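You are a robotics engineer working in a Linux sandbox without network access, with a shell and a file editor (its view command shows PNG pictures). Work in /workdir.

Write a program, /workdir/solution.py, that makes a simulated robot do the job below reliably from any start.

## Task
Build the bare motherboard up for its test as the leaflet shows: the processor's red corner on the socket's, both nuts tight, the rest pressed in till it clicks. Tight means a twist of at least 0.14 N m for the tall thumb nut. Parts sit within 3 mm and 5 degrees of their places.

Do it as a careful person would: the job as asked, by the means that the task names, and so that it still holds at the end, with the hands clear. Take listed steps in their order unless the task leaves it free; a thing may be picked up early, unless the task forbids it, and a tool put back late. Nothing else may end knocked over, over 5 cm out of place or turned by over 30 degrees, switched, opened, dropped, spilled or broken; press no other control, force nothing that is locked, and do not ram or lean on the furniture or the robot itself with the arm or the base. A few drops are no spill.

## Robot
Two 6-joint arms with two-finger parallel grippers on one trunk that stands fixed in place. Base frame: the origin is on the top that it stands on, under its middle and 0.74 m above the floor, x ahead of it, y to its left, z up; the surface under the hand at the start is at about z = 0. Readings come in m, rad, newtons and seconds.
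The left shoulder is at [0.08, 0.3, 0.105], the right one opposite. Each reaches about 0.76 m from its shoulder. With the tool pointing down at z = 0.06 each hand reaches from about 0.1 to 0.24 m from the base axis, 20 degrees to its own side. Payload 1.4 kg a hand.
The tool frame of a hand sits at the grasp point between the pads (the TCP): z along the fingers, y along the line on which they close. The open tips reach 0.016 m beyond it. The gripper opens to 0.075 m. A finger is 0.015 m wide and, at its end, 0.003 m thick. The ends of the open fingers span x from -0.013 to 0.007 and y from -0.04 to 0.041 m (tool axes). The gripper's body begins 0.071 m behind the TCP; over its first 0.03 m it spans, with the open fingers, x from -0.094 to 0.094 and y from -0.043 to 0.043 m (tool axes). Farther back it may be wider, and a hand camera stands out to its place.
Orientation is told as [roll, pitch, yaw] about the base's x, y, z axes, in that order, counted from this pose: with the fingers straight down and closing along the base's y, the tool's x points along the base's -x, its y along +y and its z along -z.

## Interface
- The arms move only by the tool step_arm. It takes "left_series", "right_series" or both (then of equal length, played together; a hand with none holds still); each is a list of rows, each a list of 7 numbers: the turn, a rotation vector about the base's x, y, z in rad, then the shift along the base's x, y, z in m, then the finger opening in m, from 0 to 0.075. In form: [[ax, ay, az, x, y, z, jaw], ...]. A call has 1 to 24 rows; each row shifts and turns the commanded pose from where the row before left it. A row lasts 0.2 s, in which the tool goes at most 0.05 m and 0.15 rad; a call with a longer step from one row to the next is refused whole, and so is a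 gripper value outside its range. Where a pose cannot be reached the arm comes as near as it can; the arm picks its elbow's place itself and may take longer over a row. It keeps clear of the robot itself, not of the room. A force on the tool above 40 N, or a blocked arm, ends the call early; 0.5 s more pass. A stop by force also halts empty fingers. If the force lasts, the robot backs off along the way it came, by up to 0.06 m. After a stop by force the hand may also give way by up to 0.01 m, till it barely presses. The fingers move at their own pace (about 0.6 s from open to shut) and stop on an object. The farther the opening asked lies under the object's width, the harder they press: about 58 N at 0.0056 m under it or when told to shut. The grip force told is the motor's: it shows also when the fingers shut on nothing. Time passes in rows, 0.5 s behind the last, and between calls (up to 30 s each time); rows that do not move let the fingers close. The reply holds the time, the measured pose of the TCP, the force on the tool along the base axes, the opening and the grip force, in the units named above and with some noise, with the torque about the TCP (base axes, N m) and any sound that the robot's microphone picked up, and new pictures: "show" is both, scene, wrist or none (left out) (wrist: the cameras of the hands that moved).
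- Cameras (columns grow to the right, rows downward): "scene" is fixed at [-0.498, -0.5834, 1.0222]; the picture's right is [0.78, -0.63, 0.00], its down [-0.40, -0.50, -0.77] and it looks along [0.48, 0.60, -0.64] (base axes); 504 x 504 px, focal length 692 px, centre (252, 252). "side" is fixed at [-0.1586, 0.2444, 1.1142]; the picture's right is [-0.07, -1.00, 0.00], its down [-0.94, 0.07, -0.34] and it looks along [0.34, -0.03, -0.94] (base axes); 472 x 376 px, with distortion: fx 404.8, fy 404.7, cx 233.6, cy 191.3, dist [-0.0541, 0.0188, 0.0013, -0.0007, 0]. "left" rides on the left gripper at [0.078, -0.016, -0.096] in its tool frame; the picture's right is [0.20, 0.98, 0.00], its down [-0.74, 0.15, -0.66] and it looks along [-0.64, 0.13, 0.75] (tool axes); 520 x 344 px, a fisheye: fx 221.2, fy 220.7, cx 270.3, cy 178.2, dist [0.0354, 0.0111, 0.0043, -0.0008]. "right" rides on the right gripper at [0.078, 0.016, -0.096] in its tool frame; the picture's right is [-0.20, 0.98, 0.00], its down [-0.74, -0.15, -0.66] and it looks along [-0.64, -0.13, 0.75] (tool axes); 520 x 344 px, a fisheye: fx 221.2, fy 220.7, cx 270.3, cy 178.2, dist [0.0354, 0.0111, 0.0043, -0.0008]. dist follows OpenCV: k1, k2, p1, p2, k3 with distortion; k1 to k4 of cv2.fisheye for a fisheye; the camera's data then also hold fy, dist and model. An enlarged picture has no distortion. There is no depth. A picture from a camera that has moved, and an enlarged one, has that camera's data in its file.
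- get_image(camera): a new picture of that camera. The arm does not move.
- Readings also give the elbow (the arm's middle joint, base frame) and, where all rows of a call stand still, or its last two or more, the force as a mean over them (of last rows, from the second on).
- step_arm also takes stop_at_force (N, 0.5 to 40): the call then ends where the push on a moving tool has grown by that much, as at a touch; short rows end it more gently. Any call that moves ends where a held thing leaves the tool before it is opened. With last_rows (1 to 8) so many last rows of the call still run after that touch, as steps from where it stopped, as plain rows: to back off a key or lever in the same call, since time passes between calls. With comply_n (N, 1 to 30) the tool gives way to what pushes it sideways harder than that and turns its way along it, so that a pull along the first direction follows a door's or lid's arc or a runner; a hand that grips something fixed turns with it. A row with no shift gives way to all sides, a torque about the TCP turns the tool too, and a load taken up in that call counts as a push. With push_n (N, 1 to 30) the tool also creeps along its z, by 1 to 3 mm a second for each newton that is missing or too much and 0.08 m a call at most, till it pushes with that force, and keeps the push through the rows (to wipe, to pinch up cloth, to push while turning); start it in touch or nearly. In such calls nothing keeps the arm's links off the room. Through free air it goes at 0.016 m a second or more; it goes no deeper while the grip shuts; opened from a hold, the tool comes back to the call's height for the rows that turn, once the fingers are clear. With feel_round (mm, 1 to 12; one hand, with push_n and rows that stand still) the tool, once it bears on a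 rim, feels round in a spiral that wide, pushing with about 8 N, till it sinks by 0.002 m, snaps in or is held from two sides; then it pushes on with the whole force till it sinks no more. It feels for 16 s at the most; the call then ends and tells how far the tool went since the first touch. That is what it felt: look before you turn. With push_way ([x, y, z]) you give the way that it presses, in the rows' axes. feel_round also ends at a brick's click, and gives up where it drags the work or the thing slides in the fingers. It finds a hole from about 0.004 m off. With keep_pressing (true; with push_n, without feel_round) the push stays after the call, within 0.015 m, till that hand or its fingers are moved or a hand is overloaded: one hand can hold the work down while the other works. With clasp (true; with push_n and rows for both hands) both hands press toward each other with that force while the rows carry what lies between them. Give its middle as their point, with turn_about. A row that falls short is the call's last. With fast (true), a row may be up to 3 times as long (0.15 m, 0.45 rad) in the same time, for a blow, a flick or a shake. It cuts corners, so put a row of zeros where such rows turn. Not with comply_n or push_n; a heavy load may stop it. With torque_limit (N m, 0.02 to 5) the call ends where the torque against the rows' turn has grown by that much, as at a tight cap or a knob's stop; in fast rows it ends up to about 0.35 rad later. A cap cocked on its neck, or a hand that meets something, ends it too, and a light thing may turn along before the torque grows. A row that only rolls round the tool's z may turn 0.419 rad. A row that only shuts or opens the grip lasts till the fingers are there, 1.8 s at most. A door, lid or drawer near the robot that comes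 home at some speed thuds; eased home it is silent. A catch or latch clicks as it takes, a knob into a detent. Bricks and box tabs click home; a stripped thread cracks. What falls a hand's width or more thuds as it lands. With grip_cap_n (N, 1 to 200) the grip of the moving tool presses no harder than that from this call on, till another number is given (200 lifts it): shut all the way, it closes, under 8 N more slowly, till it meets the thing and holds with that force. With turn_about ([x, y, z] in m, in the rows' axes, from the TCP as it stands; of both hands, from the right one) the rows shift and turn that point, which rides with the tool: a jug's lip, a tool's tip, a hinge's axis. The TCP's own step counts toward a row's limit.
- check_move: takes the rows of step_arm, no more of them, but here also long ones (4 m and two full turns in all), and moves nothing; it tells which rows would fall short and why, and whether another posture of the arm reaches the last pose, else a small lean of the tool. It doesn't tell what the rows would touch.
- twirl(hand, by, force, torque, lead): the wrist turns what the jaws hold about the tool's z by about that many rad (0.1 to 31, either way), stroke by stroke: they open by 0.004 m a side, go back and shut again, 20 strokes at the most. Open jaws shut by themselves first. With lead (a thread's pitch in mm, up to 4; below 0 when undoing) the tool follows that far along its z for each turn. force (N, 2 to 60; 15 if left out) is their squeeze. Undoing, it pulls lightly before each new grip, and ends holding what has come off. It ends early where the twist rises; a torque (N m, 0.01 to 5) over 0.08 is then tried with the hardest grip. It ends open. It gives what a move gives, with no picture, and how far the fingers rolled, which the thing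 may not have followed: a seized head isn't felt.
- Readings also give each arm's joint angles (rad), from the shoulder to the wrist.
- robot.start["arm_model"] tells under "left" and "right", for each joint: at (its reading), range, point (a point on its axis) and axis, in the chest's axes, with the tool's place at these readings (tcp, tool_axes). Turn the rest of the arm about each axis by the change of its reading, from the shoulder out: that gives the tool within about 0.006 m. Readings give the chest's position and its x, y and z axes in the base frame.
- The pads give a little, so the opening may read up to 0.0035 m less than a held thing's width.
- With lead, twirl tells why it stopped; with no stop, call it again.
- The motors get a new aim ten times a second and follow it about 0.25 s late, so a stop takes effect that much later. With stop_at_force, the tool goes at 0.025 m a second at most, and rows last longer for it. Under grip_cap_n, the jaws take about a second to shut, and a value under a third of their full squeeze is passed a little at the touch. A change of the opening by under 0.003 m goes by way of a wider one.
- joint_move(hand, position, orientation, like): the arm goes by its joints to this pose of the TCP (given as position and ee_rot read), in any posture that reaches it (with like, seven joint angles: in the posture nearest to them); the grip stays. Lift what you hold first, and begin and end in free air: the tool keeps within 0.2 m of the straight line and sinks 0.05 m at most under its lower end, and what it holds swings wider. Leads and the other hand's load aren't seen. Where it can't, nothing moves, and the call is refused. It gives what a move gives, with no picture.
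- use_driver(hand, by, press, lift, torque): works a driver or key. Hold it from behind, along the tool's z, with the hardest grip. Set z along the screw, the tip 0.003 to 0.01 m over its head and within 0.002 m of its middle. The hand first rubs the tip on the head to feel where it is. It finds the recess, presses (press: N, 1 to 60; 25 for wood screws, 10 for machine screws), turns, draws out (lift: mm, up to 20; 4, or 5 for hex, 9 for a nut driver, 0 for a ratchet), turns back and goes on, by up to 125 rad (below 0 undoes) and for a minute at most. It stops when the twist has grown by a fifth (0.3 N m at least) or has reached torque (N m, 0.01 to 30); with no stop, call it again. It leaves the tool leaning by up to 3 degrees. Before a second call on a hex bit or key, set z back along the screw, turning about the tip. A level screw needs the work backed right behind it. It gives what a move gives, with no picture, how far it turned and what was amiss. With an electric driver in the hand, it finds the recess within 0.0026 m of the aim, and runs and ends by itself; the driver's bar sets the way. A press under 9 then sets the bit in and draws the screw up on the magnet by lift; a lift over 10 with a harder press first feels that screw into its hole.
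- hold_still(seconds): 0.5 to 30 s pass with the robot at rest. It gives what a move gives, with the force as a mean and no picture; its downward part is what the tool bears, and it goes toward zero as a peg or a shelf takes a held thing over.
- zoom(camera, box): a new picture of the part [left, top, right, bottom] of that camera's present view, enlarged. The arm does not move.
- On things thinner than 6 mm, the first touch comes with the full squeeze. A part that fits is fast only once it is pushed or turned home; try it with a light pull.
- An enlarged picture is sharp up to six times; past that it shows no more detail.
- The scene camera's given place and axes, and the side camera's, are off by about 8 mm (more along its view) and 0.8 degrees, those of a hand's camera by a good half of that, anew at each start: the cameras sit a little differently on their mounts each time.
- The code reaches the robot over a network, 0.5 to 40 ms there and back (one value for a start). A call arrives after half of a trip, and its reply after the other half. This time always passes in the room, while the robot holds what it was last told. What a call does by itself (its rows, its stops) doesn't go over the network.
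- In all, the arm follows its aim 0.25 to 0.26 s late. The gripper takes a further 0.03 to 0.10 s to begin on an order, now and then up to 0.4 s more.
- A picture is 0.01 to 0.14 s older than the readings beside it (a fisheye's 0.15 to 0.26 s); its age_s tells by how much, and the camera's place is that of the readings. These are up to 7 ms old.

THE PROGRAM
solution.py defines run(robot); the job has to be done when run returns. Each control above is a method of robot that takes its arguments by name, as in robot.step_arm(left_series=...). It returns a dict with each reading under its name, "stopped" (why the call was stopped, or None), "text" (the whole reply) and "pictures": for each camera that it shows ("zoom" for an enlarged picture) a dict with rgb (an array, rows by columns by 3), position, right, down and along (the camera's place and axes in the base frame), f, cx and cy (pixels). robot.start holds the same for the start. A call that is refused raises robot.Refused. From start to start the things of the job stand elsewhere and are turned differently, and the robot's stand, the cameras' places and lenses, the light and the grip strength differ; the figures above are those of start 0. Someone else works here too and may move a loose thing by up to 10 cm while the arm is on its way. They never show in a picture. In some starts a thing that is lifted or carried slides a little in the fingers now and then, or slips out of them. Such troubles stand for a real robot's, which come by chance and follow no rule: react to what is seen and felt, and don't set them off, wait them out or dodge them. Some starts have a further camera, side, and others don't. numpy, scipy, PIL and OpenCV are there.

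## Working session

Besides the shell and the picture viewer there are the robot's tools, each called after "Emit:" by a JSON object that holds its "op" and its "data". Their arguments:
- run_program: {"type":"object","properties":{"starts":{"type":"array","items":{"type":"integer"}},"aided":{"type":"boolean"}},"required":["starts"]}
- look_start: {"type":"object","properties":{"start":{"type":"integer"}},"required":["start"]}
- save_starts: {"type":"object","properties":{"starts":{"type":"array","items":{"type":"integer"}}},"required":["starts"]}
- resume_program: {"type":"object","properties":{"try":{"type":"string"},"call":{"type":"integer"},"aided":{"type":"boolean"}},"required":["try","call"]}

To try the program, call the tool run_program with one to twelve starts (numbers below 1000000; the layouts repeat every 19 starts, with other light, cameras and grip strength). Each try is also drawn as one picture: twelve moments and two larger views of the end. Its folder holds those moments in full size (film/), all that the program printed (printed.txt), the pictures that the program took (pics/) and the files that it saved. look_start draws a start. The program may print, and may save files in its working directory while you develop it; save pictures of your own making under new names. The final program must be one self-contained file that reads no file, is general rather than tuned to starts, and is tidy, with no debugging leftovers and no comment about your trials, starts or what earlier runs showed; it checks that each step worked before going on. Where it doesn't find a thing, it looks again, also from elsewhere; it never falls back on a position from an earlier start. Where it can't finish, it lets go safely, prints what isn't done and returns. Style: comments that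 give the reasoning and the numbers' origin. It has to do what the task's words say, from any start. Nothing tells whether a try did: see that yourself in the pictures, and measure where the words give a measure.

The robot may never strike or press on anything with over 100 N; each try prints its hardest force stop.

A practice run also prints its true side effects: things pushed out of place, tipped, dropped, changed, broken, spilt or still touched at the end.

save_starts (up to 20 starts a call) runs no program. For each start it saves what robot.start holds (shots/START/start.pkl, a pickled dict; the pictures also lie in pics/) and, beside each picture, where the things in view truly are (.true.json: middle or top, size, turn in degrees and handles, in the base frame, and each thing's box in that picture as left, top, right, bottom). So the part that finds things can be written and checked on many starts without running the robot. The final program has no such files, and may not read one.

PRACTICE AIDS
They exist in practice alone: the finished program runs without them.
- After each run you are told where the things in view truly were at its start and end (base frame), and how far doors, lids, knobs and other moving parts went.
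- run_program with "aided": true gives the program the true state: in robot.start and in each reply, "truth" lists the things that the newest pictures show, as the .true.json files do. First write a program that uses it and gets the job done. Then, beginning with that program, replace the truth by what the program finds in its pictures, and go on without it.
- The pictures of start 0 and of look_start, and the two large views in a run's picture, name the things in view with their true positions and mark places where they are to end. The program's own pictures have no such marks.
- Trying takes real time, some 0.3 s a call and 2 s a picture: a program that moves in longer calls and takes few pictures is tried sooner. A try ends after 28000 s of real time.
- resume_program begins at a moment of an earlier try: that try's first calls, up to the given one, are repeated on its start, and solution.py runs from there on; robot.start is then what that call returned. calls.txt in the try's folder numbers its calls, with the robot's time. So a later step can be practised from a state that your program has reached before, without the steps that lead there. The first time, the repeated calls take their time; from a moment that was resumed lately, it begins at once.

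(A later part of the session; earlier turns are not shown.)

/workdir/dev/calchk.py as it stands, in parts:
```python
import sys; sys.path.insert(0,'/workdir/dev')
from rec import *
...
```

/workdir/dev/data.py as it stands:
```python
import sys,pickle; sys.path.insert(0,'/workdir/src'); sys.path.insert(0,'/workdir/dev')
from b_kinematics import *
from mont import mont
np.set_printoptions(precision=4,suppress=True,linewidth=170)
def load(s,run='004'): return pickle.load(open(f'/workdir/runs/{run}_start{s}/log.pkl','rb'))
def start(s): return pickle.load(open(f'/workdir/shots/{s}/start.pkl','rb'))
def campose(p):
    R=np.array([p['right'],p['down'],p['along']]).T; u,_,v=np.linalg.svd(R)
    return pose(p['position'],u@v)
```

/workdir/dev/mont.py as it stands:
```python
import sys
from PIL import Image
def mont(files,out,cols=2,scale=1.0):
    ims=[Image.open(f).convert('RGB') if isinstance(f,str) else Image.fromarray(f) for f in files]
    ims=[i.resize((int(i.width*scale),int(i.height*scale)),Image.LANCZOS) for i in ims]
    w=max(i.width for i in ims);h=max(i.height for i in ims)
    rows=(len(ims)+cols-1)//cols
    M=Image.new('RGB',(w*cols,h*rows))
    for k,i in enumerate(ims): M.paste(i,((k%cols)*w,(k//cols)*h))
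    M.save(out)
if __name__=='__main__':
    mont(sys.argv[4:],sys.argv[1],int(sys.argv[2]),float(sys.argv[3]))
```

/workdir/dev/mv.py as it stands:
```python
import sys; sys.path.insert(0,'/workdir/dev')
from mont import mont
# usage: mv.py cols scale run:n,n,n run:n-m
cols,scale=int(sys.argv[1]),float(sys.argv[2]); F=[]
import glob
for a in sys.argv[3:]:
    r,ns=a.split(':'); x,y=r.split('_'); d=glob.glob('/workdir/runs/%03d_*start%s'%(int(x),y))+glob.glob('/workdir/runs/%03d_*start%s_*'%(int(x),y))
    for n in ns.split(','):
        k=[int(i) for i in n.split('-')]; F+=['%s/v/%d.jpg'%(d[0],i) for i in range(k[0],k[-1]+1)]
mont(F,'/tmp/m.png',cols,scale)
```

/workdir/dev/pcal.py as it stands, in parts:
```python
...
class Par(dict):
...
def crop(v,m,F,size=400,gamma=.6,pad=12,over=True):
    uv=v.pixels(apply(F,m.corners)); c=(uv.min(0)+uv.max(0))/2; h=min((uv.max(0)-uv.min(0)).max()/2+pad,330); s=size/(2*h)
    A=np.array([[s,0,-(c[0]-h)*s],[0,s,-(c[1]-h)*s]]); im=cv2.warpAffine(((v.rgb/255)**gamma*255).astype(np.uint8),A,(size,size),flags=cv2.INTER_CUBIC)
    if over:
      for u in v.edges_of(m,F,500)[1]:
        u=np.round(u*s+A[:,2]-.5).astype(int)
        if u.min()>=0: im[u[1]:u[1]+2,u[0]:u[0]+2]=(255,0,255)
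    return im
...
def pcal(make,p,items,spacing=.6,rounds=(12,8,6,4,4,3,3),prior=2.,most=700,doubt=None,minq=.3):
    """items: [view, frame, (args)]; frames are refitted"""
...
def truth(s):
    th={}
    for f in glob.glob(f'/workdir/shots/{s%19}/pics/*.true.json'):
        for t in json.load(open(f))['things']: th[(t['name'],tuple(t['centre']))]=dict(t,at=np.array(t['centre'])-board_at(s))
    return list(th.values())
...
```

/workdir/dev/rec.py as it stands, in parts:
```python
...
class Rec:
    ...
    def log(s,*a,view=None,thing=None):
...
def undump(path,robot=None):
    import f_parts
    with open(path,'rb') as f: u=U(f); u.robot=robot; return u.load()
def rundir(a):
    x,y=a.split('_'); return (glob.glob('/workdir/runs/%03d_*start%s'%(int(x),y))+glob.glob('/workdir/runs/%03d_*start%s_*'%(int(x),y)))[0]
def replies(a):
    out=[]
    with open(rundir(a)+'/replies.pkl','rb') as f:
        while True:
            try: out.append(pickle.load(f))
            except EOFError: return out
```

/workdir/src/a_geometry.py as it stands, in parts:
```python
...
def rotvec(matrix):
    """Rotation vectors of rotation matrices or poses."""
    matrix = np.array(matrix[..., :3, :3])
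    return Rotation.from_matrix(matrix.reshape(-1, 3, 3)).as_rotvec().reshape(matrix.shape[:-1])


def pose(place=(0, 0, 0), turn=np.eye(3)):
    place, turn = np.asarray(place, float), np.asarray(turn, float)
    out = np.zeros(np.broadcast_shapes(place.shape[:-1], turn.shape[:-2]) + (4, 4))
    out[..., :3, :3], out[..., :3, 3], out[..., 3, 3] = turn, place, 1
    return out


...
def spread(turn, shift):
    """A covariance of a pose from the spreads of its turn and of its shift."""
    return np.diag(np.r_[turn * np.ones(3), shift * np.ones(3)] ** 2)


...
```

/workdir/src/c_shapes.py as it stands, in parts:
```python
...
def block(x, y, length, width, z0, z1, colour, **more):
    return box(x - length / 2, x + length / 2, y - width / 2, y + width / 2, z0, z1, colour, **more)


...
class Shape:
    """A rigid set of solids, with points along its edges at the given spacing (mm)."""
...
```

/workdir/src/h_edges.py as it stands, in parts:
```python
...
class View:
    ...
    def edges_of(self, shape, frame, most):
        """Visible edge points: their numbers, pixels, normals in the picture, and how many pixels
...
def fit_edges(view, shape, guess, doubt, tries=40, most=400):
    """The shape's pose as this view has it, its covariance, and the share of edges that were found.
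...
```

Emit:
{"op": "resume_program", "data": {"try": "011_start8", "call": 620, "aided": true}}

```text
start 8: the program ran to its end; ended at 1193 s after 299 calls; force stops 0; side effects: none; picture: runs/013_start8/film.png
truly, at the start (base frame, m): test processor middle [0.215, -0.103, 0.027], turned -90.0 degrees; socket frame middle [0.283, -0.193, 0.023], turned -90.0 degrees; heat sink cooler middle [0.36, -0.193, 0.028], turned -90.0 degrees; tall thumb nut middle [0.321, -0.275, 0.019], turned 36.0 degrees; tall thumb nut middle [0.186, 0.068, 0.031], turned -110.0 degrees; clip-on fan middle [0.186, -0.28, 0.016], turned 162.0 degrees; silver memory stick middle [0.469, -0.17, 0.031], turned -90.0 degrees; silver memory stick middle [0.427, -0.17, 0.031], turned -90.0 degrees; graphics card middle [0.318, 0.287, 0.023], turned -161.0 degrees; network card middle [0.497, 0.349, 0.016], turned 162.0 degrees; square heat sink middle [0.14, 0.294, 0.009], turned 104.0 degrees; long heat sink middle [0.351, 0.423, 0.021], turned -97.0 degrees; boot stick middle [0.445, 0.247, 0.035], turned -90.0 degrees; buzzer middle [0.184, 0.425, 0.012], turned 150.0 degrees; start button plug middle [0.169, 0.005, 0.013], turned 131.0 degrees; blue staff t-shirt middle [0.327, -0.415, 0.044], its own corners (two of the hem, then the upper outer ends) [[0.233, -0.423, 0.003], [0.337, -0.397, 0.002], [0.246, -0.544, 0.012], [0.258, -0.356, 0.001]], the middle of its top edge [0.437, -0.447, 0.005], 12% lying open
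truly, at the end (base frame, m): socket frame middle [0.336, 0.035, 0.036], turned -90.0 degrees; heat sink cooler middle [0.335, 0.037, 0.057], turned -90.0 degrees; tall thumb nut middle [0.336, 0.079, 0.062], turned -165.0 degrees; tall thumb nut middle [0.186, 0.068, 0.031], turned -110.0 degrees; clip-on fan middle [0.184, -0.286, 0.014], turned 168.0 degrees; silver memory stick middle [0.468, -0.17, 0.031], turned -90.0 degrees; silver memory stick middle [0.426, -0.17, 0.031], turned -90.0 degrees; graphics card middle [0.32, 0.288, 0.023], turned -161.0 degrees; network card middle [0.502, 0.349, 0.015], turned 160.0 degrees; square heat sink middle [0.14, 0.294, 0.009], turned 104.0 degrees; long heat sink middle [0.352, 0.428, 0.019], turned -93.0 degrees; boot stick middle [0.445, 0.247, 0.035], turned -90.0 degrees; buzzer middle [0.184, 0.425, 0.012], turned 150.0 degrees; start button plug middle [0.169, 0.005, 0.013], turned 131.0 degrees; blue staff t-shirt middle [0.327, -0.415, 0.044], its own corners (two of the hem, then the upper outer ends) [[0.233, -0.423, 0.003], [0.337, -0.397, 0.002], [0.246, -0.544, 0.012], [0.258, -0.356, 0.001]], the middle of its top edge [0.437, -0.447, 0.005], 12% lying open; test stand motherboard middle [0.33, 0.075, 0.034], turned -90.0 degrees
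```

```bash
cd /workdir && cat runs/013_start8/log.txt
```

```text
#1 t0 c1   > check_move {} right hand would fall short: row 2, 3 (row 2: the arm would meet the robot's body; short by 0.075 m and 0.0 rad; another posture of the arm reaches the last pose)
#1 t0 c1 {'stopped': None, 'text': "right hand would fall short: row 2, 3 (row 2: the arm would meet the robot's body; short by 0.075 m and 0.0 rad; another posture of the arm reaches the last pose)", 'right hand would fall short': "row 2, 3 (row 2: the arm would meet the robot's body; short by 0.075 m and 0.0 rad; another posture of the arm reaches the last pose)", 'pictures': {}}
#2 t0 c1   > check_move {} every row is in reach
#2 t0 c1 {'stopped': None, 'text': 'every row is in reach', 'every row is in reach': '', 'pictures': {}}
#32 t907 c1 final 200 
 [[ 10.  10. 100.  40.  90.  40. 170. 230. 140. 110.]
 [ 20. -20.  40.  50.  80.  70. 100. 170. 160. 150.]
 [ -4.   2.   6.  12.  15.  21.  23.  22.  28.  25.]
 [  0.   0.  -2.  -2.  -5.  -5.  -9. -16. -16. -25.]
 [168. 168. 168. 168. 168. 168. 168. 168. 168. 168.]] (array([ 6. ,  4. , 43.5]), -86.0, 0) v1
#63 t938 c1 final 200 
 [[-20. -10. 100.  50. 100. 120. 150. 160. 210. 210.]
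 [ 40.  10. 100.  60.  80. 110.  90. 140. 130. 140.]
 [ -2.   4.   9.  15.  18.  22.  23.  25.  26.  25.]
 [  0.   0.  -1.  -1.  -4.  -6. -11. -15. -20. -27.]
 [167. 167. 167. 167. 167. 167. 167. 167. 167. 167.]] (array([ 6. ,  4. , 43.5]), -88.0, 0) v2
#99 t975 c1 final 200 
 [[ 30.  40. 120. 140.  70. 140. 120. 100.  50. 240. 140. 110.]
 [-20.  80.  80.  90. 130. 140. 160. 150. 130. 140. 140. 170.]
 [  1.   9.  16.  22.  29.  32.  28.  31.  29.  27.  31.  34.]
 [  0.  -2.  -5.  -9. -12. -19. -33. -40. -52. -64. -70. -77.]
 [167. 167. 167. 167. 167. 167. 167. 167. 167. 167. 167. 167.]] (array([ 6. ,  4. , 43.5]), -92.0, 0) v3
#149 t1028 c1 final 200 
 [[  40.   90.  100.  120.  120.  220.  140.  130.  120.  230.  180.  190.  160.  170.  170.  150.  110.  170.  110.  170.]
 [  30.  110.  110.  110.  100.  140.  130.  150.  170.  140.  150.  150.  160.  150.  130.  150.  130.  160.  190.  160.]
 [   1.   10.   16.   21.   29.   29.   32.   34.   30.   30.   33.   31.   34.   32.   38.   32.   35.   33.   37.   35.]
 [   0.   -1.   -5.  -10.  -12.  -22.  -29.  -37.  -51.  -61.  -68.  -80.  -87.  -99. -104. -119. -126. -139. -145. -156.]
 [ 167.  167.  167.  167.  167.  167.  167.  167.  167.  167.  167.  167.  167.  167.  167.  167.  167.  167.  167.  167.]] (array([ 6. ,  4. , 43.5]), -100.0, 0) v4
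#220 t1104 c2 final 200 
 [[  40.  170.  160.  170.  140.  310.  170.  200.  150.  200.  160.  200.  190.  240.  240.  290.  330.  260.  280.  270.  270.  220.  300.  310.  340.  350.  320.
   360.  470.  340.]
 [  40.   80.  130.  150.  140.  160.  170.  180.  140.  120.  160.  130.  170.  200.  210.  150.  240.  220.  190.  200.  190.  240.  220.  280.  280.  230.  220.
   250.  230.  250.]
 [   6.   21.   34.   38.   37.   33.   34.   31.   40.   36.   39.   39.   40.   41.   42.   41.   40.   45.   46.   47.   44.   45.   47.   48.   47.   45.   51.
    50.   48.   55.]
 [   0.   -5.  -12.  -28.  -49.  -73.  -92. -115. -126. -149. -166. -186. -205. -224. -243. -264. -285. -301. -320. -339. -362. -381. -399. -418. -439. -461. -475.
  -496. -518. -531.]
 [ 160.  160.  160.  160.  160.  160.  160.  160.  160.  160.  160.  160.  158.  158.  158.  158.  158.  158.  158.  158.  158.  158.  158.  158.  158.  158.  158.
   158.  158.  158.]] (array([ 6. ,  4. , 43.5]), -133.0, 0) v5
#291 t1182 c2 final 200 
 [[   10.   180.   300.   340.   390.   330.   320.   320.   330.   220.   230.   240.   120.   220.   160.   170.   350.   470.   500.   370.   430.   410.   380.
    440.   410.   420.   410.   430.   470.   460.]
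 [    0.   200.   230.   260.   230.   260.   300.   220.   210.   220.   180.   180.   150.    80.    60.   100.   230.   240.   270.   300.   280.   300.   330.
    350.   310.   340.   320.   330.   360.   380.]
 [   -0.    33.    49.    55.    52.    52.    48.    44.    40.    42.    38.    33.    31.    24.    20.    27.    37.    46.    53.    58.    60.    61.    56.
     60.    58.    64.    63.    61.    67.    72.]
 [    0.    -7.   -31.   -65.  -108.  -148.  -192.  -236.  -280.  -318.  -362.  -407.  -449.  -496.  -540.  -573.  -603.  -634.  -667.  -702.  -740.  -779.  -823.
   -860.  -902.  -936.  -977. -1019. -1053. -1088.]
 [  167.   167.   167.   167.   167.   168.   168.   167.   167.   167.   167.   164.   162.   160.   158.   157.   157.   157.   157.   158.   158.   158.   158.
    158.   158.   158.   158.   160.   160.   160.]] (array([ 6. ,  4. , 43.5]), -165.0, 0) v6
#295 t1187 c2 look v7
#298 t1190 c2 look v8
```

```bash
cd /workdir
python3 dev/mv.py 2 1 13_8:7-8
```

```text
(no output)
```

View /tmp/m.png

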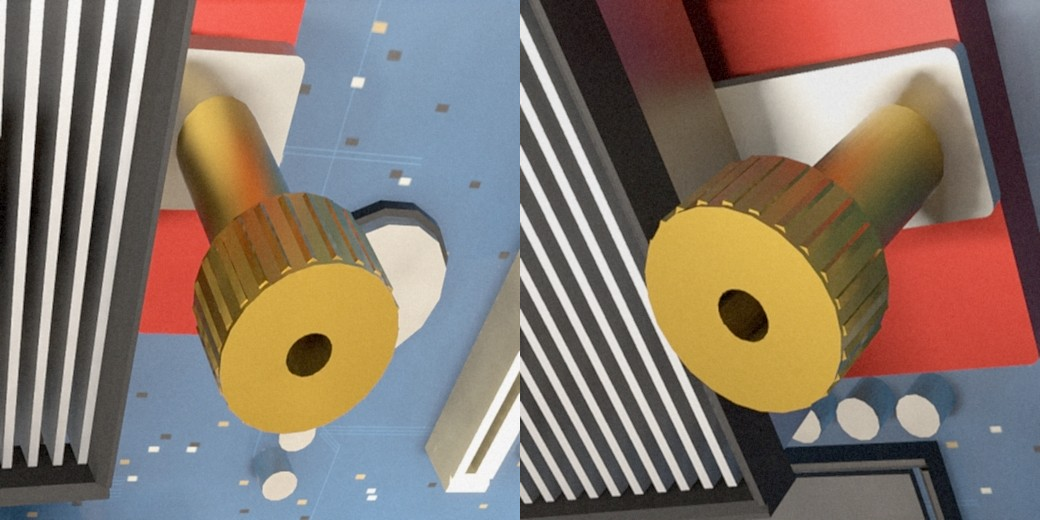

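```bash
cd /workdir && cat > /tmp/a.py <<'E'
import sys; sys.path.insert(0,'/workdir/dev')
from exp2 import *
for t in truth(8):
    print(t['name'],np.array(t['size'])*1e3)
ims=[]
for n in (7,8):
    v,_=undump(f'/workdir/runs/013_start8/v/{n}.pkl'); v.blockers=[]
    im=v.rgb.copy()
    for K,F,c in ((COOLER,pose(np.array([5,-38,40.7])*MM),(255,0,255)),(NUT,pose(np.array([6,4,43.4])*MM),(0,255,0)),(FRAME,pose(np.array([6,-40,31.4])*MM),(0,255,255))):
        G,_,q=fit_edges(v,K.shape,F,spread(.01,.001),100); print(K.name,q,G[:3,3]/MM,rotvec(G)/MM)
        for u in v.edges_of(K.shape,G,2000)[1]:
            u=np.round(u).astype(int); im[u[1]:u[1]+2,u[0]:u[0]+2]=c
    ims.append(im)
cv2.imwrite('/tmp/m.png',np.hstack(ims)[...,::-1])
E
OMP_NUM_THREADS=1 python3 /tmp/a.py
```

```text
test processor [38. 38.  6.]
socket frame [104.  52.   9.]
heat sink cooler [104.  54.  32.]
tall thumb nut [18. 18. 37.]
tall thumb nut [18. 18. 37.]
clip-on fan [50. 50. 15.]
silver memory stick [133.   6.  34.]
silver memory stick [133.   6.  34.]
graphics card [ 20. 133.  68.]
network card [16. 77. 56.]
square heat sink [32. 32. 17.]
long heat sink [56. 14. 22.]
boot stick [17.  8. 44.]
buzzer [13. 13. 24.]
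start button plug [15. 15. 26.]Traceback (most recent call last):
  File "/tmp/a.py", line 4, in <module>
    print(t['name'],np.array(t['size'])*1e3)
                             ~^^^^^^^^
KeyError: 'size'
```

View /tmp/m.png

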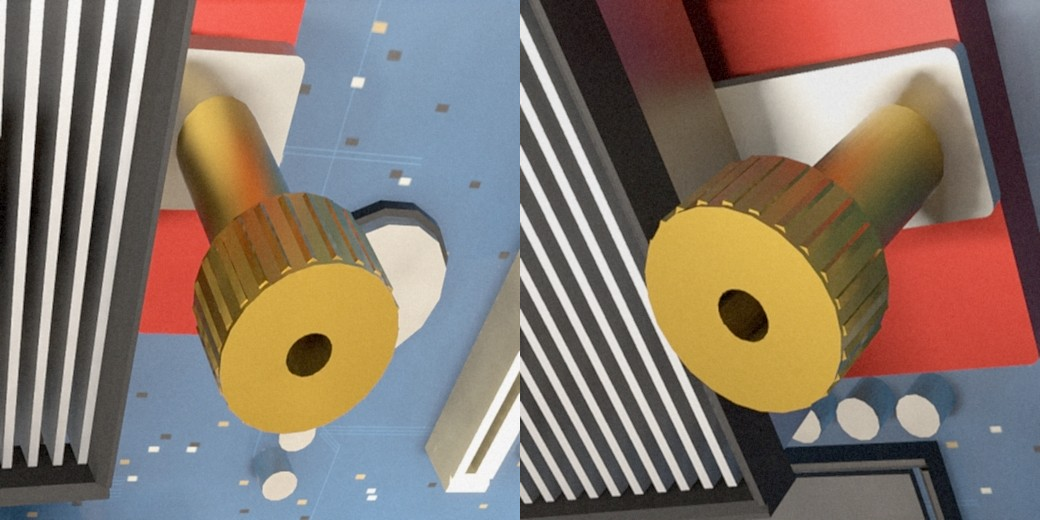

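```bash
cd /workdir && sed -i '3,4d' /tmp/a.py && OMP_NUM_THREADS=1 python3 /tmp/a.py; grep -h "inspect cooler" runs/009_start{3,5,8}/log.txt
```

```text
cooler 0.631087813536013 [  4.7 -40.9  39.9] [-1.8  0.4  0.2]
thumb nut 0.9063842756246369 [ 6.3  3.8 43.8] [-7.   2.7 -1.4]
socket frame 0.40704269265461346 [  6.3 -40.   31.1] [ -9.6 -11.6   3.1]
cooler 0.5208802329408241 [  5.5 -38.3  41. ] [-16.3  -9.8   6.2]
thumb nut 0.8659647071649825 [ 6.3  4.3 44. ] [-0.8  5.5  5.9]
socket frame 0.39222812565650844 [  6.  -39.9  32. ] [-19.1  -3.8   0.4]
#215 t276 c9 inspect cooler 0.73 [-0.3 -0.5  0.6] v31
#215 t276 c9 inspect cooler 0.73 [-0.3 -0.5  0.6] v32
#215 t275 c8 inspect cooler 0.81 [-0.1  0.3  0.9] v33
#215 t275 c8 inspect cooler 0.81 [-0.1  0.3  0.9] v34
#212 t260 c8 inspect cooler 0.82 [-0.4 -0.6  0.8] v32
#212 t260 c8 inspect cooler 0.82 [-0.4 -0.6  0.8] v33
```

View /tmp/m.png

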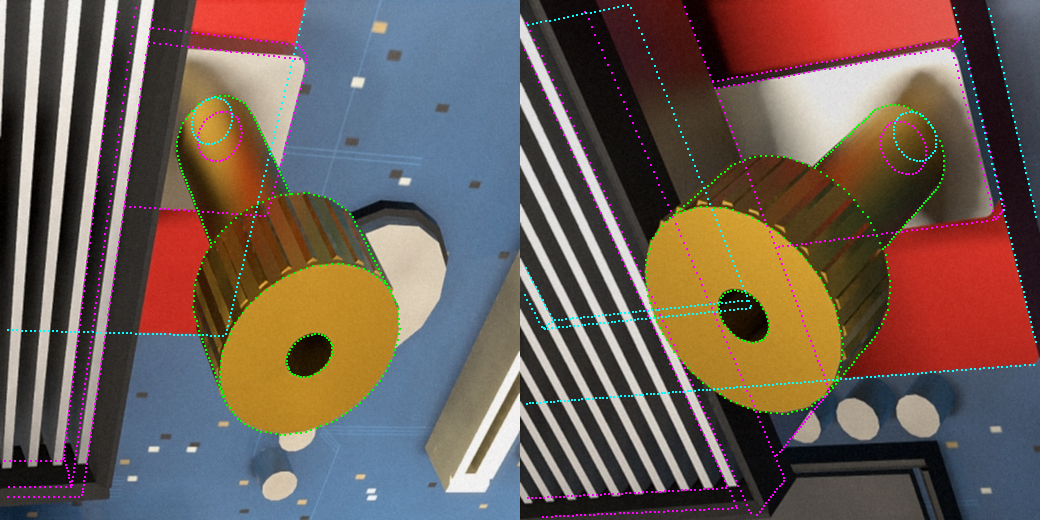

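```bash
cd /workdir && cat dev/fit0.py | sed -n 1,80p | cut -c1-220; cat dev/cal_parts.py | cut -c1-240 | head -53; cat dev/pcal.py | cut -c1-200 | head -65
```

```text
from data import *
from c_shapes import *
class View:
    def __init__(s,p,C):
        s.rgb=p['rgb']; s.f=p['f']; s.c=np.array([p['cx']-.5,p['cy']-.5]); s.pose=C; s.size=np.array(s.rgb.shape[1::-1])
    @property
    def tone(s): return cv2.GaussianBlur(np.log(s.rgb.astype(np.float32)+25),(0,0),.7)
    def pix(s,P):
        c=apply(inv(s.pose),P); return s.c+s.f*c[...,:2]/np.maximum(c[...,2:],1e-3)
def lines(v,m,F,n=500):
    eye=apply(inv(F),v.pose[:3,3]); idx,P,sil=m.facing_edges(eye)
    uv=v.pix(apply(F,P)); k=np.flatnonzero(((uv>3)&(uv<v.size-4)).all(1))[:2*n]; k=k[~m.hides(m.edge_points[idx[k]],eye)][:n]
    idx,P,sil,uv=idx[k],apply(F,P[k]),sil[k],uv[k]
    pl=np.cross(P-v.pose[:3,3],m.edge_ways[idx]@F[:3,:3].T); pl*=np.sign(dot(pl,m.edge_normals[idx].sum(1)@F[:3,:3].T)+1e-15)[:,None]
    pc=pl@v.pose[:3,:3]; sc=norm(pc[:,:2]); nrm=pc[:,:2]/sc[:,None]; depth=(P-v.pose[:3,3])@v.pose[:3,2]
    g=pl*(v.f/depth/sc)[:,None]
    return idx,uv,nrm,np.c_[np.cross(P-F[:3,3],g),g],sil
def peaks(tone,uv,nrm,R,K=4):
    s=np.arange(-R-1,R+2); t=nrm[:,::-1]*[1,-1]
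    at=(uv[:,None]+nrm[:,None]*s[None,:,None]).astype(np.float32)
    a,b,c=[cv2.remap(tone,at+(k*t[:,None]).astype(np.float32),None,cv2.INTER_LINEAR,borderMode=cv2.BORDER_REPLICATE) for k in(-1.5,0,1.5)]
    pr=(a+b+c)/3; g=norm(pr[:,2:]-pr[:,:-2])/2; g=np.maximum(g-.5*norm(a-c)[:,1:-1]/3,0)
    l,m,r=g[:,:-2],g[:,1:-1],g[:,2:]; pk=np.where((m>l)&(m>=r),m,0); off=s[2:-2]+.5*(l-r)/np.minimum(l+r-2*m,-1e-6)
    o=np.argsort(-pk,1)[:,:K]; st=np.take_along_axis(pk,o,1); return np.where(st>0,np.take_along_axis(off,o,1),0),st**2/(st**2+.05**2)
def assign(off,st,pred,sig):
    w=st*np.exp(-.5*((off-pred[...,None])/sig)**2); tot=w.sum(-1); return (w*off).sum(-1)/(tot+1e-9),tot/(tot+.15)
def fit(v,m,F,sd=(.03,.003),ranges=(16,8,4),n=500,starts=0,tone=None):
    tone=v.tone if tone is None else tone; F0=F; sd=np.repeat(sd,3) if len(sd)==2 else np.array(sd); Pi=np.diag(1/sd**2); rng=np.random.default_rng(0)
    for R in ranges:
        idx,uv,nrm,J,sil=lines(v,m,F,n)
        if len(idx)<10: return F,0
        off,st=peaks(tone,uv,nrm,R,4 if R<20 else 7); d0=step_between(F0,F)
        d=np.zeros((1,6)); sg=np.geomspace(R/2,max(R/8,.7),8)
        if starts and R==ranges[0]: d=np.r_[d,rng.normal(size=(starts,6))*sd]; sg=np.geomspace(R/5,max(R/16,.7),10)
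        for sig in sg:
            tg,w=assign(off,st,d@J.T,sig); W=w/(sig**2*4)
            H=np.einsum('mn,ni,nj->mij',W,J,J,optimize=True)+Pi; d=np.linalg.solve(H,((W*tg)@J-Pi@d0)[...,None])[...,0]
        b=np.argmax(w.sum(1)); F=nudged(F,d[b])
    return F,w[b].mean()
def draw(v,m,F,scale=1,gamma=.6):
    im=cv2.resize(((v.rgb/255)**gamma*255).astype(np.uint8),None,fx=scale,fy=scale,interpolation=cv2.INTER_CUBIC)
    for u in lines(v,m,F,3000)[1]:
        u=np.round((u+.5)*scale-.5).astype(int); im[u[1]:u[1]+2,u[0]:u[0]+1]=(255,0,255)
    return im
def calibrate(solids,items,spacing,groups=None,rounds=(8,6,4,4,4,4),n=900,fixed=(),prior=2.):
    """items: [view, frame]; adjusts bounding boxes of the solids (groups: lists of solid numbers scaled together)."""
    groups=groups or [[k] for k in range(len(solids))]; gid=np.zeros(len(solids),int)
    for g,ks in enumerate(groups): gid[ks]=g
    def bb(): return np.array([[np.concatenate([solids[k].corners for k in ks]).min(0),np.concatenate([solids[k].corners for k in ks]).max(0)] for ks in groups])
    B0=bb(); NP=len(groups)*6
    for R in rounds:
        m=Shape(solids,spacing); B=bb(); H=np.zeros((NP,NP)); b=np.zeros(NP); qs=[]
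        for it in items:
            v=it[0]; tone=v.tone; it[1],q=fit(v,m,it[1],(.02,.003),(R,),n,tone=tone); F=it[1]; qs.append(q)
            idx,uv,nrm,J,sil=lines(v,m,F,n)
            if len(idx)<10: continue
            off,st=peaks(tone,uv,nrm,R); tg,w=assign(off,st,np.zeros(len(off)),R/2.5)
            g=gid[m.edge_solids[idx]]; fr=(m.edge_points[idx]-B[g,0])/(B[g,1]-B[g,0]); Jl=J[:,3:]@F[:3,:3]
            A=np.zeros((len(idx),NP)); rr=np.arange(len(idx))
            for k in range(3): A[rr,g*6+2*k]=Jl[:,k]*(1-fr[:,k]); A[rr,g*6+2*k+1]=Jl[:,k]*fr[:,k]
            Hp=np.linalg.inv((J.T*w)@J+np.diag(1/np.repeat([.02,.003],3)**2)); C=(A.T*w)@J
            H+=(A.T*w)@A-C@Hp@C.T; b+=(A.T*w)@tg-C@Hp@((J.T*w)@tg)
        P=np.full(NP,1/(prior*MM)**2)
        for g,k in fixed: P[g*6+k]=1e16
        H+=np.diag(P); b-=P*(B-B0).transpose(0,2,1).ravel()
        for g in range(len(groups)):
            for k in range(3):
                if B0[g,1,k]-B0[g,0,k]<.35*MM: i=g*6+2*k; H[i:i+2,i:i+2]+=1e14*np.array([[1,-1],[-1,1]])
        d=np.linalg.solve(H,b).reshape(-1,3,2).transpose(0,2,1); B1=B+d; B1[:,1]=np.maximum(B1[:,1],B1[:,0]+.05*MM)
        for k,s in enumerate(solids):
            g=gid[k]; c=B1[g,0]+(s.corners-B[g,0])/(B[g,1]-B[g,0])*(B1[g,1]-B1[g,0]); solids[k]=Solid(c/MM,COLOURS[s.colour],s.fillet/MM,s.soft)
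    sd=np.sqrt(np.diag(np.linalg.inv(H))).reshape(-1,6)/MM; print('quality',np.round(np.percentile(qs,[0,25,50,100]),2))
    for g,(lo,hi) in enumerate(bb()/MM):
        c=(lo+hi)/2; z=hi-lo
        print(f"{g} {COLOURS[solids[groups[g][0]].colour]}: c({c[0]:.2f},{c[1]:.2f}) s({z[0]:.2f},{z[1]:.2f}) z({lo[2]:.2f},{hi[2]:.2f})",''.join('?' if a>.4 else '.' for a in sd[g]))
    return solids
def grouped(lst):
    S=[];G=[]
    for l in lst: G.append(list(range(len(S),len(S)+len(l)))); S+=l
    return S,G
from pcal import *
def fins(n,length,width,t,z0,z1,col):
    return sum((block(0,y,length,t,z0,z1,col) for y in np.linspace(-(width-t)/2,(width-t)/2,n)),[])
def rounded(l,w,r):
    a=np.linspace(0,np.pi/2,4); return [(sx*(l/2-r+r*np.cos(t)),sy*(w/2-r+r*np.sin(t))) for sx in(1,-1) for sy in(1,-1) for t in a]
M={}
M['test processor']=lambda p:block(0,0,38,38,0,p('t',2),'green')+block(0,0,p('lid',30),p('lid',30),p('t',2),6,'metal')+prism([(-p('c',14),p('c',14)),(-p('c',14),p('d',6)),(-p('d',6),p('c',14))],6,6.1,'red')
def frame(p):
    w=p('win',31); l=p('l',52); b=p('b',104); k=p('k',46); z=p('z',6); z0=p('z0',0); S=[]
    for s in (1,-1):
        S+=box(-l/2,l/2,s*k/2,s*b/2,z0,9,'red')+box(s*k/2,s*l/2,-k/2,k/2,z0,9,'red')+rod(0,s*p('hy',44),p('hd',5),8.9,9.05,'black')
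    return S+rim(0,0,k,k,(k-w)/2,z,9,'red')
M['socket frame']=frame
M['heat sink cooler']=lambda p:block(0,0,30,30,0,p('e0',5),'metal')+block(0,0,p('ew',16),p('el',104),p('e0',5),p('e1',8),'metal')+block(0,0,p('bx',50),p('by',50),p('b0',7.5),p('b1',11),'metal')+fins(16,p('bx',50),p('fy',50),p('t',1.4),p('b1
M['tall thumb nut']=lambda p:rod(0,0,p('d',9),p('z0',0),p('z1',27),'gold')+rod(0,0,p('D',18),p('z1',27),37,'gold')+rod(0,0,p('h',4.4),36,37.05,'black')
M['clip-on fan']=lambda p:prism(rounded(p('w',50),p('w',50),p('r',4)),p('z0',0),15,'black')+rod(0,0,p('hub',14),14,p('hz',15.1),'white')
M['silver memory stick']=lambda p:block(0,0,1.6,133,0,8,'green')+block(0,0,p('t',6),p('l',133),p('z0',8),34,'metal')+box(-p('t',6)/2-.05,p('t',6)/2+.05,p('a',-60),p('b',-10),p('c',14),p('d',28),'red')+box(-p('mt',2.7),p('mt',2.7),p('e',-65)
M['square heat sink']=lambda p:block(0,0,p('w',32),p('l',32),p('z0',0),p('b',3),'gold')+fins(11,p('w',32),p('l',32),p('t',1.3),p('b',3),17,'gold')
M['long heat sink']=lambda p:block(0,0,p('w',14),p('l',56),p('z0',0),p('b',3),'purple')+fins(19,p('w',14),p('l',56),p('t',1.2),p('b',3),22,'purple')
M['boot stick']=lambda p:block(0,0,p('a',4.5),p('b',12),0,p('z',12),'metal')+block(0,0,p('c',8),p('d',17),p('z',12),44,'gold',fillet=1.5)
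M['start button plug']=lambda p:block(0,0,p('a',5),p('b',8),p('z0',0),p('z',14),'black')+block(0,0,p('c',15),p('c',15),p('z',14),p('z2',24),'white',fillet=.8)+rod(0,0,p('d',10),p('z2',24),26,'red')
M['buzzer']=lambda p:block(0,0,p('a',2.5),p('b',10),p('z0',0),p('z',14),'black')+rod(0,0,p('d',13),p('z',14),24,'black')+rod(0,0,p('dot',3),23,24.05,'metal')
M['graphics card']=lambda p:(block(0,0,p('tl',84),3,0,p('z0',8),'gold')+box(p('x0',-52),p('x1',80),-.8,.8,p('z0',8),p('z1',64),'red')+box(p('x1',80),p('x1',80)+1,p('by0',-8),p('by1',8),p('bz0',8),p('bz1',68),'metal')
   +box(p('sx0',-42),p('sx1',50),.8,p('sy',12),p('sz0',14),p('sz1',59.5),'black')+box(p('px0',62),p('x1',80),.8,p('py',7),p('pz0',24),p('pz1',52),'blue')
   +sum((block(p('c%d'%k,x),-1.3,p('cw',12),1,p('cz0',36),p('cz1',48),'black') for k,x in enumerate((-38,-18,26,46))),[]))
M['network card']=lambda p:(block(0,0,p('tl',21),3,0,p('z0',8),'gold')+box(p('x0',-30),p('x1',46),-.8,.8,p('z0',8),p('z1',52),'green')+box(p('x1',46),p('x1',46)+1,p('by0',-8),p('by1',8),p('bz0',8),p('bz1',56),'metal')
   +box(p('ax0',-16),p('ax1',0),.8,p('ay',2.6),p('az0',24),p('az1',38),'black')+box(p('cx0',6),p('cx1',18),.8,p('cy',4.4),p('cz0',22),p('cz1',36),'black')+box(p('px0',28),p('x1',46),.8,p('py',7.4),p('pz0',20),p('pz1',36),'metal'))
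M['start button plug']=lambda p:block(0,0,p('a',5),p('b',8),p('z0',0),p('z',12),'black')+block(0,0,p('c',15),p('c',15),p('z',12),p('z2',23),'white',fillet=1)+rod(0,0,p('d',10),p('z2',23),26,'red')
M['clip-on fan']=lambda p:prism(rounded(p('w',50),p('w',50),p('r',3)),p('z0',0),15,'black')+rod(0,0,p('hub',13),14,15.1,'white')+rod(0,0,p('ring',46),14,15.05,'black')
M['heat sink cooler']=lambda p:block(0,0,30,30,0,p('e0',4),'metal')+block(0,0,p('ew',16),p('el',104),p('e0',4),p('e1',7),'metal')+block(0,0,p('bx',50),p('by',50),p('e1',7),p('f1',28),'metal')+rim(0,0,p('r',53.6),p('r',53.6),1.4,p('r0',24),3
def hyps(t):
    n=t['name']; y=(t['yaw']+90)*DEG; tl=t['tilt']*DEG
    if 'card' in n and t['tilt']>50: return [rot(Z*a)@rot(X*s*tl) for s in(1,-1) for a in np.arange(0,6.28,.2)],.08
    if t['tilt']==0: return [rot(Z*y)],.01
    if t['tilt']>45: return [rot(Z*a)@rot(ax*tl) for ax in (X,Y) for a in np.arange(0,6.28,.25)],.08
    return [rot(np.array([np.cos(a),np.sin(a),0])*tl)@rot(Z*y) for a in np.arange(0,6.28,.52)],.05
if __name__=='__main__':
  A=all_views(2); ims=[]
  for n in M:
    if not any(a in n for a in sys.argv[1:]): continue
    p=Par(); m=Shape(M[n](p),.6); items=[]
    for s in sorted({a[0] for a in A}):
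        for t in truth(s):
            if t['name']!=n: continue
            V=[View(e['zoom'],C,spread(.002,.0005)) for ss,i,e,C,q in A if ss==s and e['tag'] in(n,'holder') and norm(e['target'][:2]-t['centre'][:2])<(.05 if 'memory' in n else .01)]
            if not V: continue
            Rs,sd=hyps(t); c=[]
            for R in Rs:
                F=pose(t['at']-R@m.middle,R); D=carried(spread(sd,.001),-R@m.middle); F,_,q=measure(V[:4],m,F,D,60); c.append((q.mean(),F))
            q,F=max(c,key=lambda x:x[0]); items+=[[v,measure([v],m,F,spread(.01,.0005))[0]] for v in V]
    print(n); pcal(M[n],p,items,rounds=(6,5,4,4,3,3,3,3),doubt=spread(.02,.001)); m=Shape(M[n](p),.6)
    ims+=[crop(v,m,F,280) for v,F in [items[i] for i in np.linspace(0,len(items)-1,5).astype(int)]]
  mont(ims,'/tmp/m_%s.png'%sys.argv[1],5)
from data import *
from h_edges import *
import json,glob
class Par(dict):
    def __call__(s,n,v): return s.setdefault(n,float(v))
def draw(v,m,F,scale=1,gamma=.6,im=None,col=(255,0,255)):
    if im is None: im=cv2.resize(((v.rgb/255)**gamma*255).astype(np.uint8),None,fx=scale,fy=scale,interpolation=cv2.INTER_CUBIC)
    for u in v.edges_of(m,F,1500)[1]:
        u=np.round((u+.5)*scale-.5).astype(int); im[u[1]:u[1]+1+(scale>1),u[0]:u[0]+1+(scale>1)]=col
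    return im
def crop(v,m,F,size=400,gamma=.6,pad=12,over=True):
    uv=v.pixels(apply(F,m.corners)); c=(uv.min(0)+uv.max(0))/2; h=min((uv.max(0)-uv.min(0)).max()/2+pad,330); s=size/(2*h)
    A=np.array([[s,0,-(c[0]-h)*s],[0,s,-(c[1]-h)*s]]); im=cv2.warpAffine(((v.rgb/255)**gamma*255).astype(np.uint8),A,(size,size),flags=cv2.INTER_CUBIC)
    if over:
      for u in v.edges_of(m,F,500)[1]:
        u=np.round(u*s+A[:,2]-.5).astype(int)
        if u.min()>=0: im[u[1]:u[1]+2,u[0]:u[0]+2]=(255,0,255)
    return im
def bary(m):
    out=np.zeros((len(m.edge_points),len(m.corners))); o=0
    for k,s in enumerate(m.solids):
        ii=np.flatnonzero(m.edge_solids==k); d=s.corners[None]-m.edge_points[ii,None]; t=dot(d,m.edge_ways[ii,None]); off=norm(d-t[...,None]*m.edge_ways[ii,None])
        a=np.where(t<0,off,9).argmin(1); b=np.where(t>0,off,9).argmin(1); r=np.arange(len(ii)); f=-t[r,a]/(t[r,b]-t[r,a])
        out[ii,o+a]=1-f; out[ii,o+b]=f; o+=len(s.corners)
    return out
def pcal(make,p,items,spacing=.6,rounds=(12,8,6,4,4,3,3),prior=2.,most=700,doubt=None,minq=.3):
    """items: [view, frame, (args)]; frames are refitted"""
    doubt=spread(.02,.002) if doubt is None else doubt
    keys=sorted({tuple(it[2:]) for it in items}); [make(p,*k) for k in keys]; names=list(p); p0=np.array([p[n] for n in names]); F0=[it[1] for it in items]
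    for R in rounds:
        H=np.zeros((len(names),)*2); b=np.zeros(len(names)); qs=[]
        for key in keys:
            m=Shape(make(p,*key),spacing); W=bary(m); D=[]
            for n in names:
                p2=Par(p); p2[n]+=.01; D.append(W@(np.concatenate([s.corners for s in make(p2,*key)])-m.corners)/.01)
            D=np.stack(D,-1)
            for it,f0 in zip(items,F0):
                if tuple(it[2:])!=key: continue
                v=it[0]; it[1],_,q=fit_edges(v,m,it[1],doubt*.1,tries=0,most=most); F=it[1]; qs.append(q)
                idx,uv,nrm,J=v.edges_of(m,F,most)
                if len(idx)<20 or (q<minq and R<6): continue
                off,st=v.steps_near(uv,nrm,R); tg,w=nearest_steps(off,st,np.zeros(len(off)),R/2.5)
                A=np.einsum('ni,nip->np',J[:,3:]@F[:3,:3],D[idx]); Pi=np.linalg.inv(doubt)
                Hp=np.linalg.inv((J.T*w)@J+Pi); C=(A.T*w)@J
                H+=(A.T*w)@A-C@Hp@C.T; b+=(A.T*w)@tg-C@Hp@((J.T*w)@tg-Pi@step_between(f0,F))
        x=np.array([p[n] for n in names]); H+=np.eye(len(x))/prior**2*4; x=x+np.linalg.solve(H,b-(x-p0)/prior**2*4)
        for n,v in zip(names,x): p[n]=v
    sd=np.sqrt(np.diag(np.linalg.inv(H))); print('quality',np.round(np.percentile(qs,[0,25,50,100]),2),len(qs))
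    print(' '.join(f"{n}={p[n]:.2f}{'?' if s>.3 else ''}" for n,s in zip(names,sd)))
    return p
BY={0:.275,9:.275,10:.275,4:.175,14:.175,15:.175,12:.125,17:.125,11:-.025,13:-.025,16:-.025,7:-.075}
def board_at(s): return np.array([.28 if s%19==7 else .33,BY.get(s%19,.075),0])
def truth(s):
    th={}
    for f in glob.glob(f'/workdir/shots/{s%19}/pics/*.true.json'):
        for t in json.load(open(f))['things']: th[(t['name'],tuple(t['centre']))]=dict(t,at=np.array(t['centre'])-board_at(s))
    return list(th.values())
def all_views(maxq=2):
    out=[]
    for run,ss in (('004',(0,1,2,3,12,16)),('005',(9,13))):
        P=pickle.load(open(f'/workdir/dev/poses{run}.pkl','rb'))
        for s in ss:
            for i,e in enumerate(load(s,run)):
                if P[s,i][1]<=maxq: out.append((s,i,e,P[s,i][0],P[s,i][1]))
    return out
```

```bash
cd /workdir && cat >> dev/rec.py <<'E'
def logged(a,pattern):
    import re
    d=rundir(a)
    for l in open(d+'/log.txt'):
        m=re.search(r' v(\d+)$',l)
        if m and re.search(pattern,l): yield (l,)+tuple(undump(d+'/v/%s.pkl'%m[1]))
E
cat > /tmp/a.py <<'E'
import sys; sys.path.insert(0,'/workdir/dev')
from exp2 import *
from pcal import *
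from mont import *
items=[]
for s in (0,1,2,3,5,6,8,11,12,13):
    for l,v,t in logged('9_%d'%s,'(inspect|take|hold) cooler|seated'):
        if t[0] is COOLER.shape: items.append([v,t[1]])
print(len(items))
def make(p):
    return (block(0,0,p('ew',16),p('el',104),0,p('e1',3),'metal')+block(0,0,p('bx',50),p('by',50),p('b0',3),p('f1',28),'metal')+rim(0,0,p('r',53.6),p('r',53.6),p('w',1.4),p('r0',24),p('r1',32),'black')
      + rod(0, 44, p('h',5), -.05, p('e1',3)+.05, 'black') + rod(0, -44, p('h',5), -.05, p('e1',3)+.05, 'black'))
p=Par(); m=Shape(make(p),.6)
for it in items: it[1]=fit_edges(it[0],m,it[1],spread(.01,.001),100)[0]
pcal(make,p,items,rounds=(12,8,6,5,4,4,3),doubt=spread(.02,.001)); m=Shape(make(p),.6)
ims=[crop(v,m,F,400) for v,F in [items[i] for i in np.linspace(0,len(items)-1,12).astype(int)]]
cv2.imwrite('/tmp/m.png',np.vstack([np.hstack(ims[k:k+4]) for k in (0,4,8)])[...,::-1])
E
sed -i '/from mont/d' /tmp/a.py; OMP_NUM_THREADS=1 python3 /tmp/a.py
```

```text
44
quality [0.6 0.7 0.8 0.9] 44
ew=17.95 el=105.03 e1=2.72 bx=50.49 by=50.00 b0=4.45 f1=26.18 r=53.68 w=0.21 r0=21.86 r1=30.33 h=3.02
```

View /tmp/m.png

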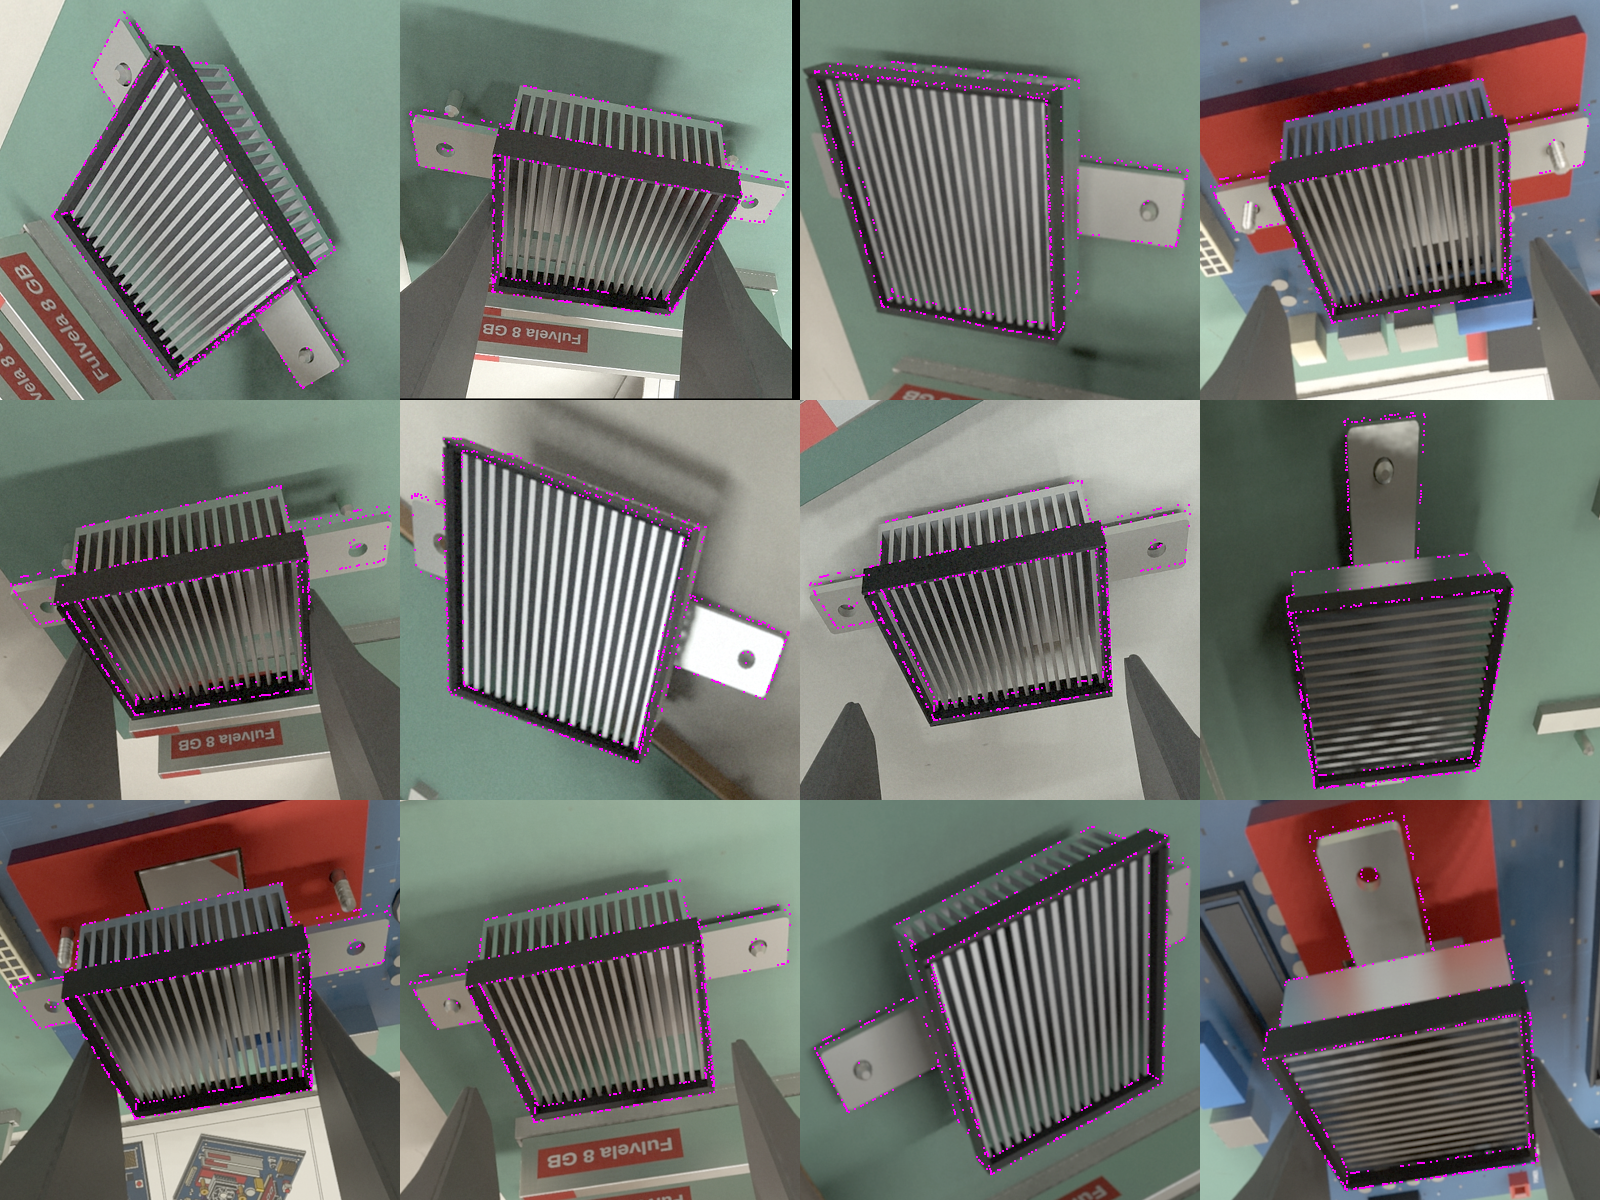

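```bash
cd /workdir && cat > /tmp/a.py <<'E'
import sys; sys.path.insert(0,'/workdir/dev')
from exp2 import *
last=None
for a in ('9_8','11_8','13_8'):
  for n,(name,kw,r) in enumerate(replies(a)):
    T=r.get('truth') or []
    c=[(t['centre'],t['tilt']) for t in T if t['name']=='heat sink cooler' or (t['name']=='tall thumb nut' and t['centre'][2]>.05)]
    if len(c)==2 and c!=last: print(a,n,c); last=c
for n in (7,8):
    v,_=undump(f'/workdir/runs/013_start8/v/{n}.pkl'); v.blockers=[(NUT.shape,pose(np.array([6,4,43.4])*MM))]
    G,_,q=fit_edges(v,COOLER.shape,pose(np.array([5,-40,41])*MM,rot(-.08*X)),spread(.03,.001),300); print(q,G[:3,3]/MM,rotvec(G)/MM)
E
OMP_NUM_THREADS=1 python3 /tmp/a.py | tail -22
```

```text
9_8 272 [([0.336, 0.035, 0.056], 0), ([0.336, 0.079, 0.069], 0)]
9_8 302 [([0.336, 0.035, 0.056], 0), ([0.336, 0.079, 0.068], 0)]
9_8 336 [([0.336, 0.035, 0.056], 0), ([0.336, 0.079, 0.067], 0)]
9_8 363 [([0.336, 0.035, 0.056], 0), ([0.336, 0.079, 0.066], 0)]
9_8 398 [([0.336, 0.035, 0.056], 0), ([0.336, 0.079, 0.065], 0)]
9_8 410 [([0.336, 0.036, 0.056], 0), ([0.336, 0.079, 0.065], 0)]
9_8 422 [([0.336, 0.036, 0.057], 0), ([0.336, 0.079, 0.065], 0)]
9_8 423 [([0.336, 0.036, 0.057], 1), ([0.336, 0.079, 0.065], 0)]
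9_8 433 [([0.336, 0.036, 0.057], 1), ([0.336, 0.079, 0.064], 0)]
9_8 435 [([0.336, 0.036, 0.057], 2), ([0.336, 0.079, 0.064], 0)]
9_8 448 [([0.336, 0.036, 0.057], 3), ([0.336, 0.079, 0.064], 0)]
11_8 8 [([0.336, 0.036, 0.057], 3), ([0.336, 0.079, 0.063], 0)]
11_8 9 [([0.336, 0.036, 0.057], 4), ([0.336, 0.079, 0.063], 0)]
11_8 22 [([0.335, 0.036, 0.057], 4), ([0.336, 0.079, 0.063], 0)]
11_8 38 [([0.335, 0.036, 0.058], 5), ([0.336, 0.079, 0.063], 0)]
11_8 40 [([0.335, 0.037, 0.058], 5), ([0.336, 0.079, 0.063], 0)]
11_8 56 [([0.335, 0.037, 0.057], 5), ([0.336, 0.079, 0.063], 0)]
11_8 106 [([0.335, 0.037, 0.057], 5), ([0.336, 0.079, 0.062], 0)]
11_8 121 [([0.335, 0.037, 0.057], 5), ([0.336, 0.079, 0.063], 0)]
11_8 122 [([0.335, 0.037, 0.057], 5), ([0.336, 0.079, 0.062], 0)]
0.6818861160631046 [  4.2 -41.6  41.7] [-10.1  26.1   8.2]
0.7356449109926833 [  5.3 -39.7  41.8] [-98.2   9.   -8.7]
```

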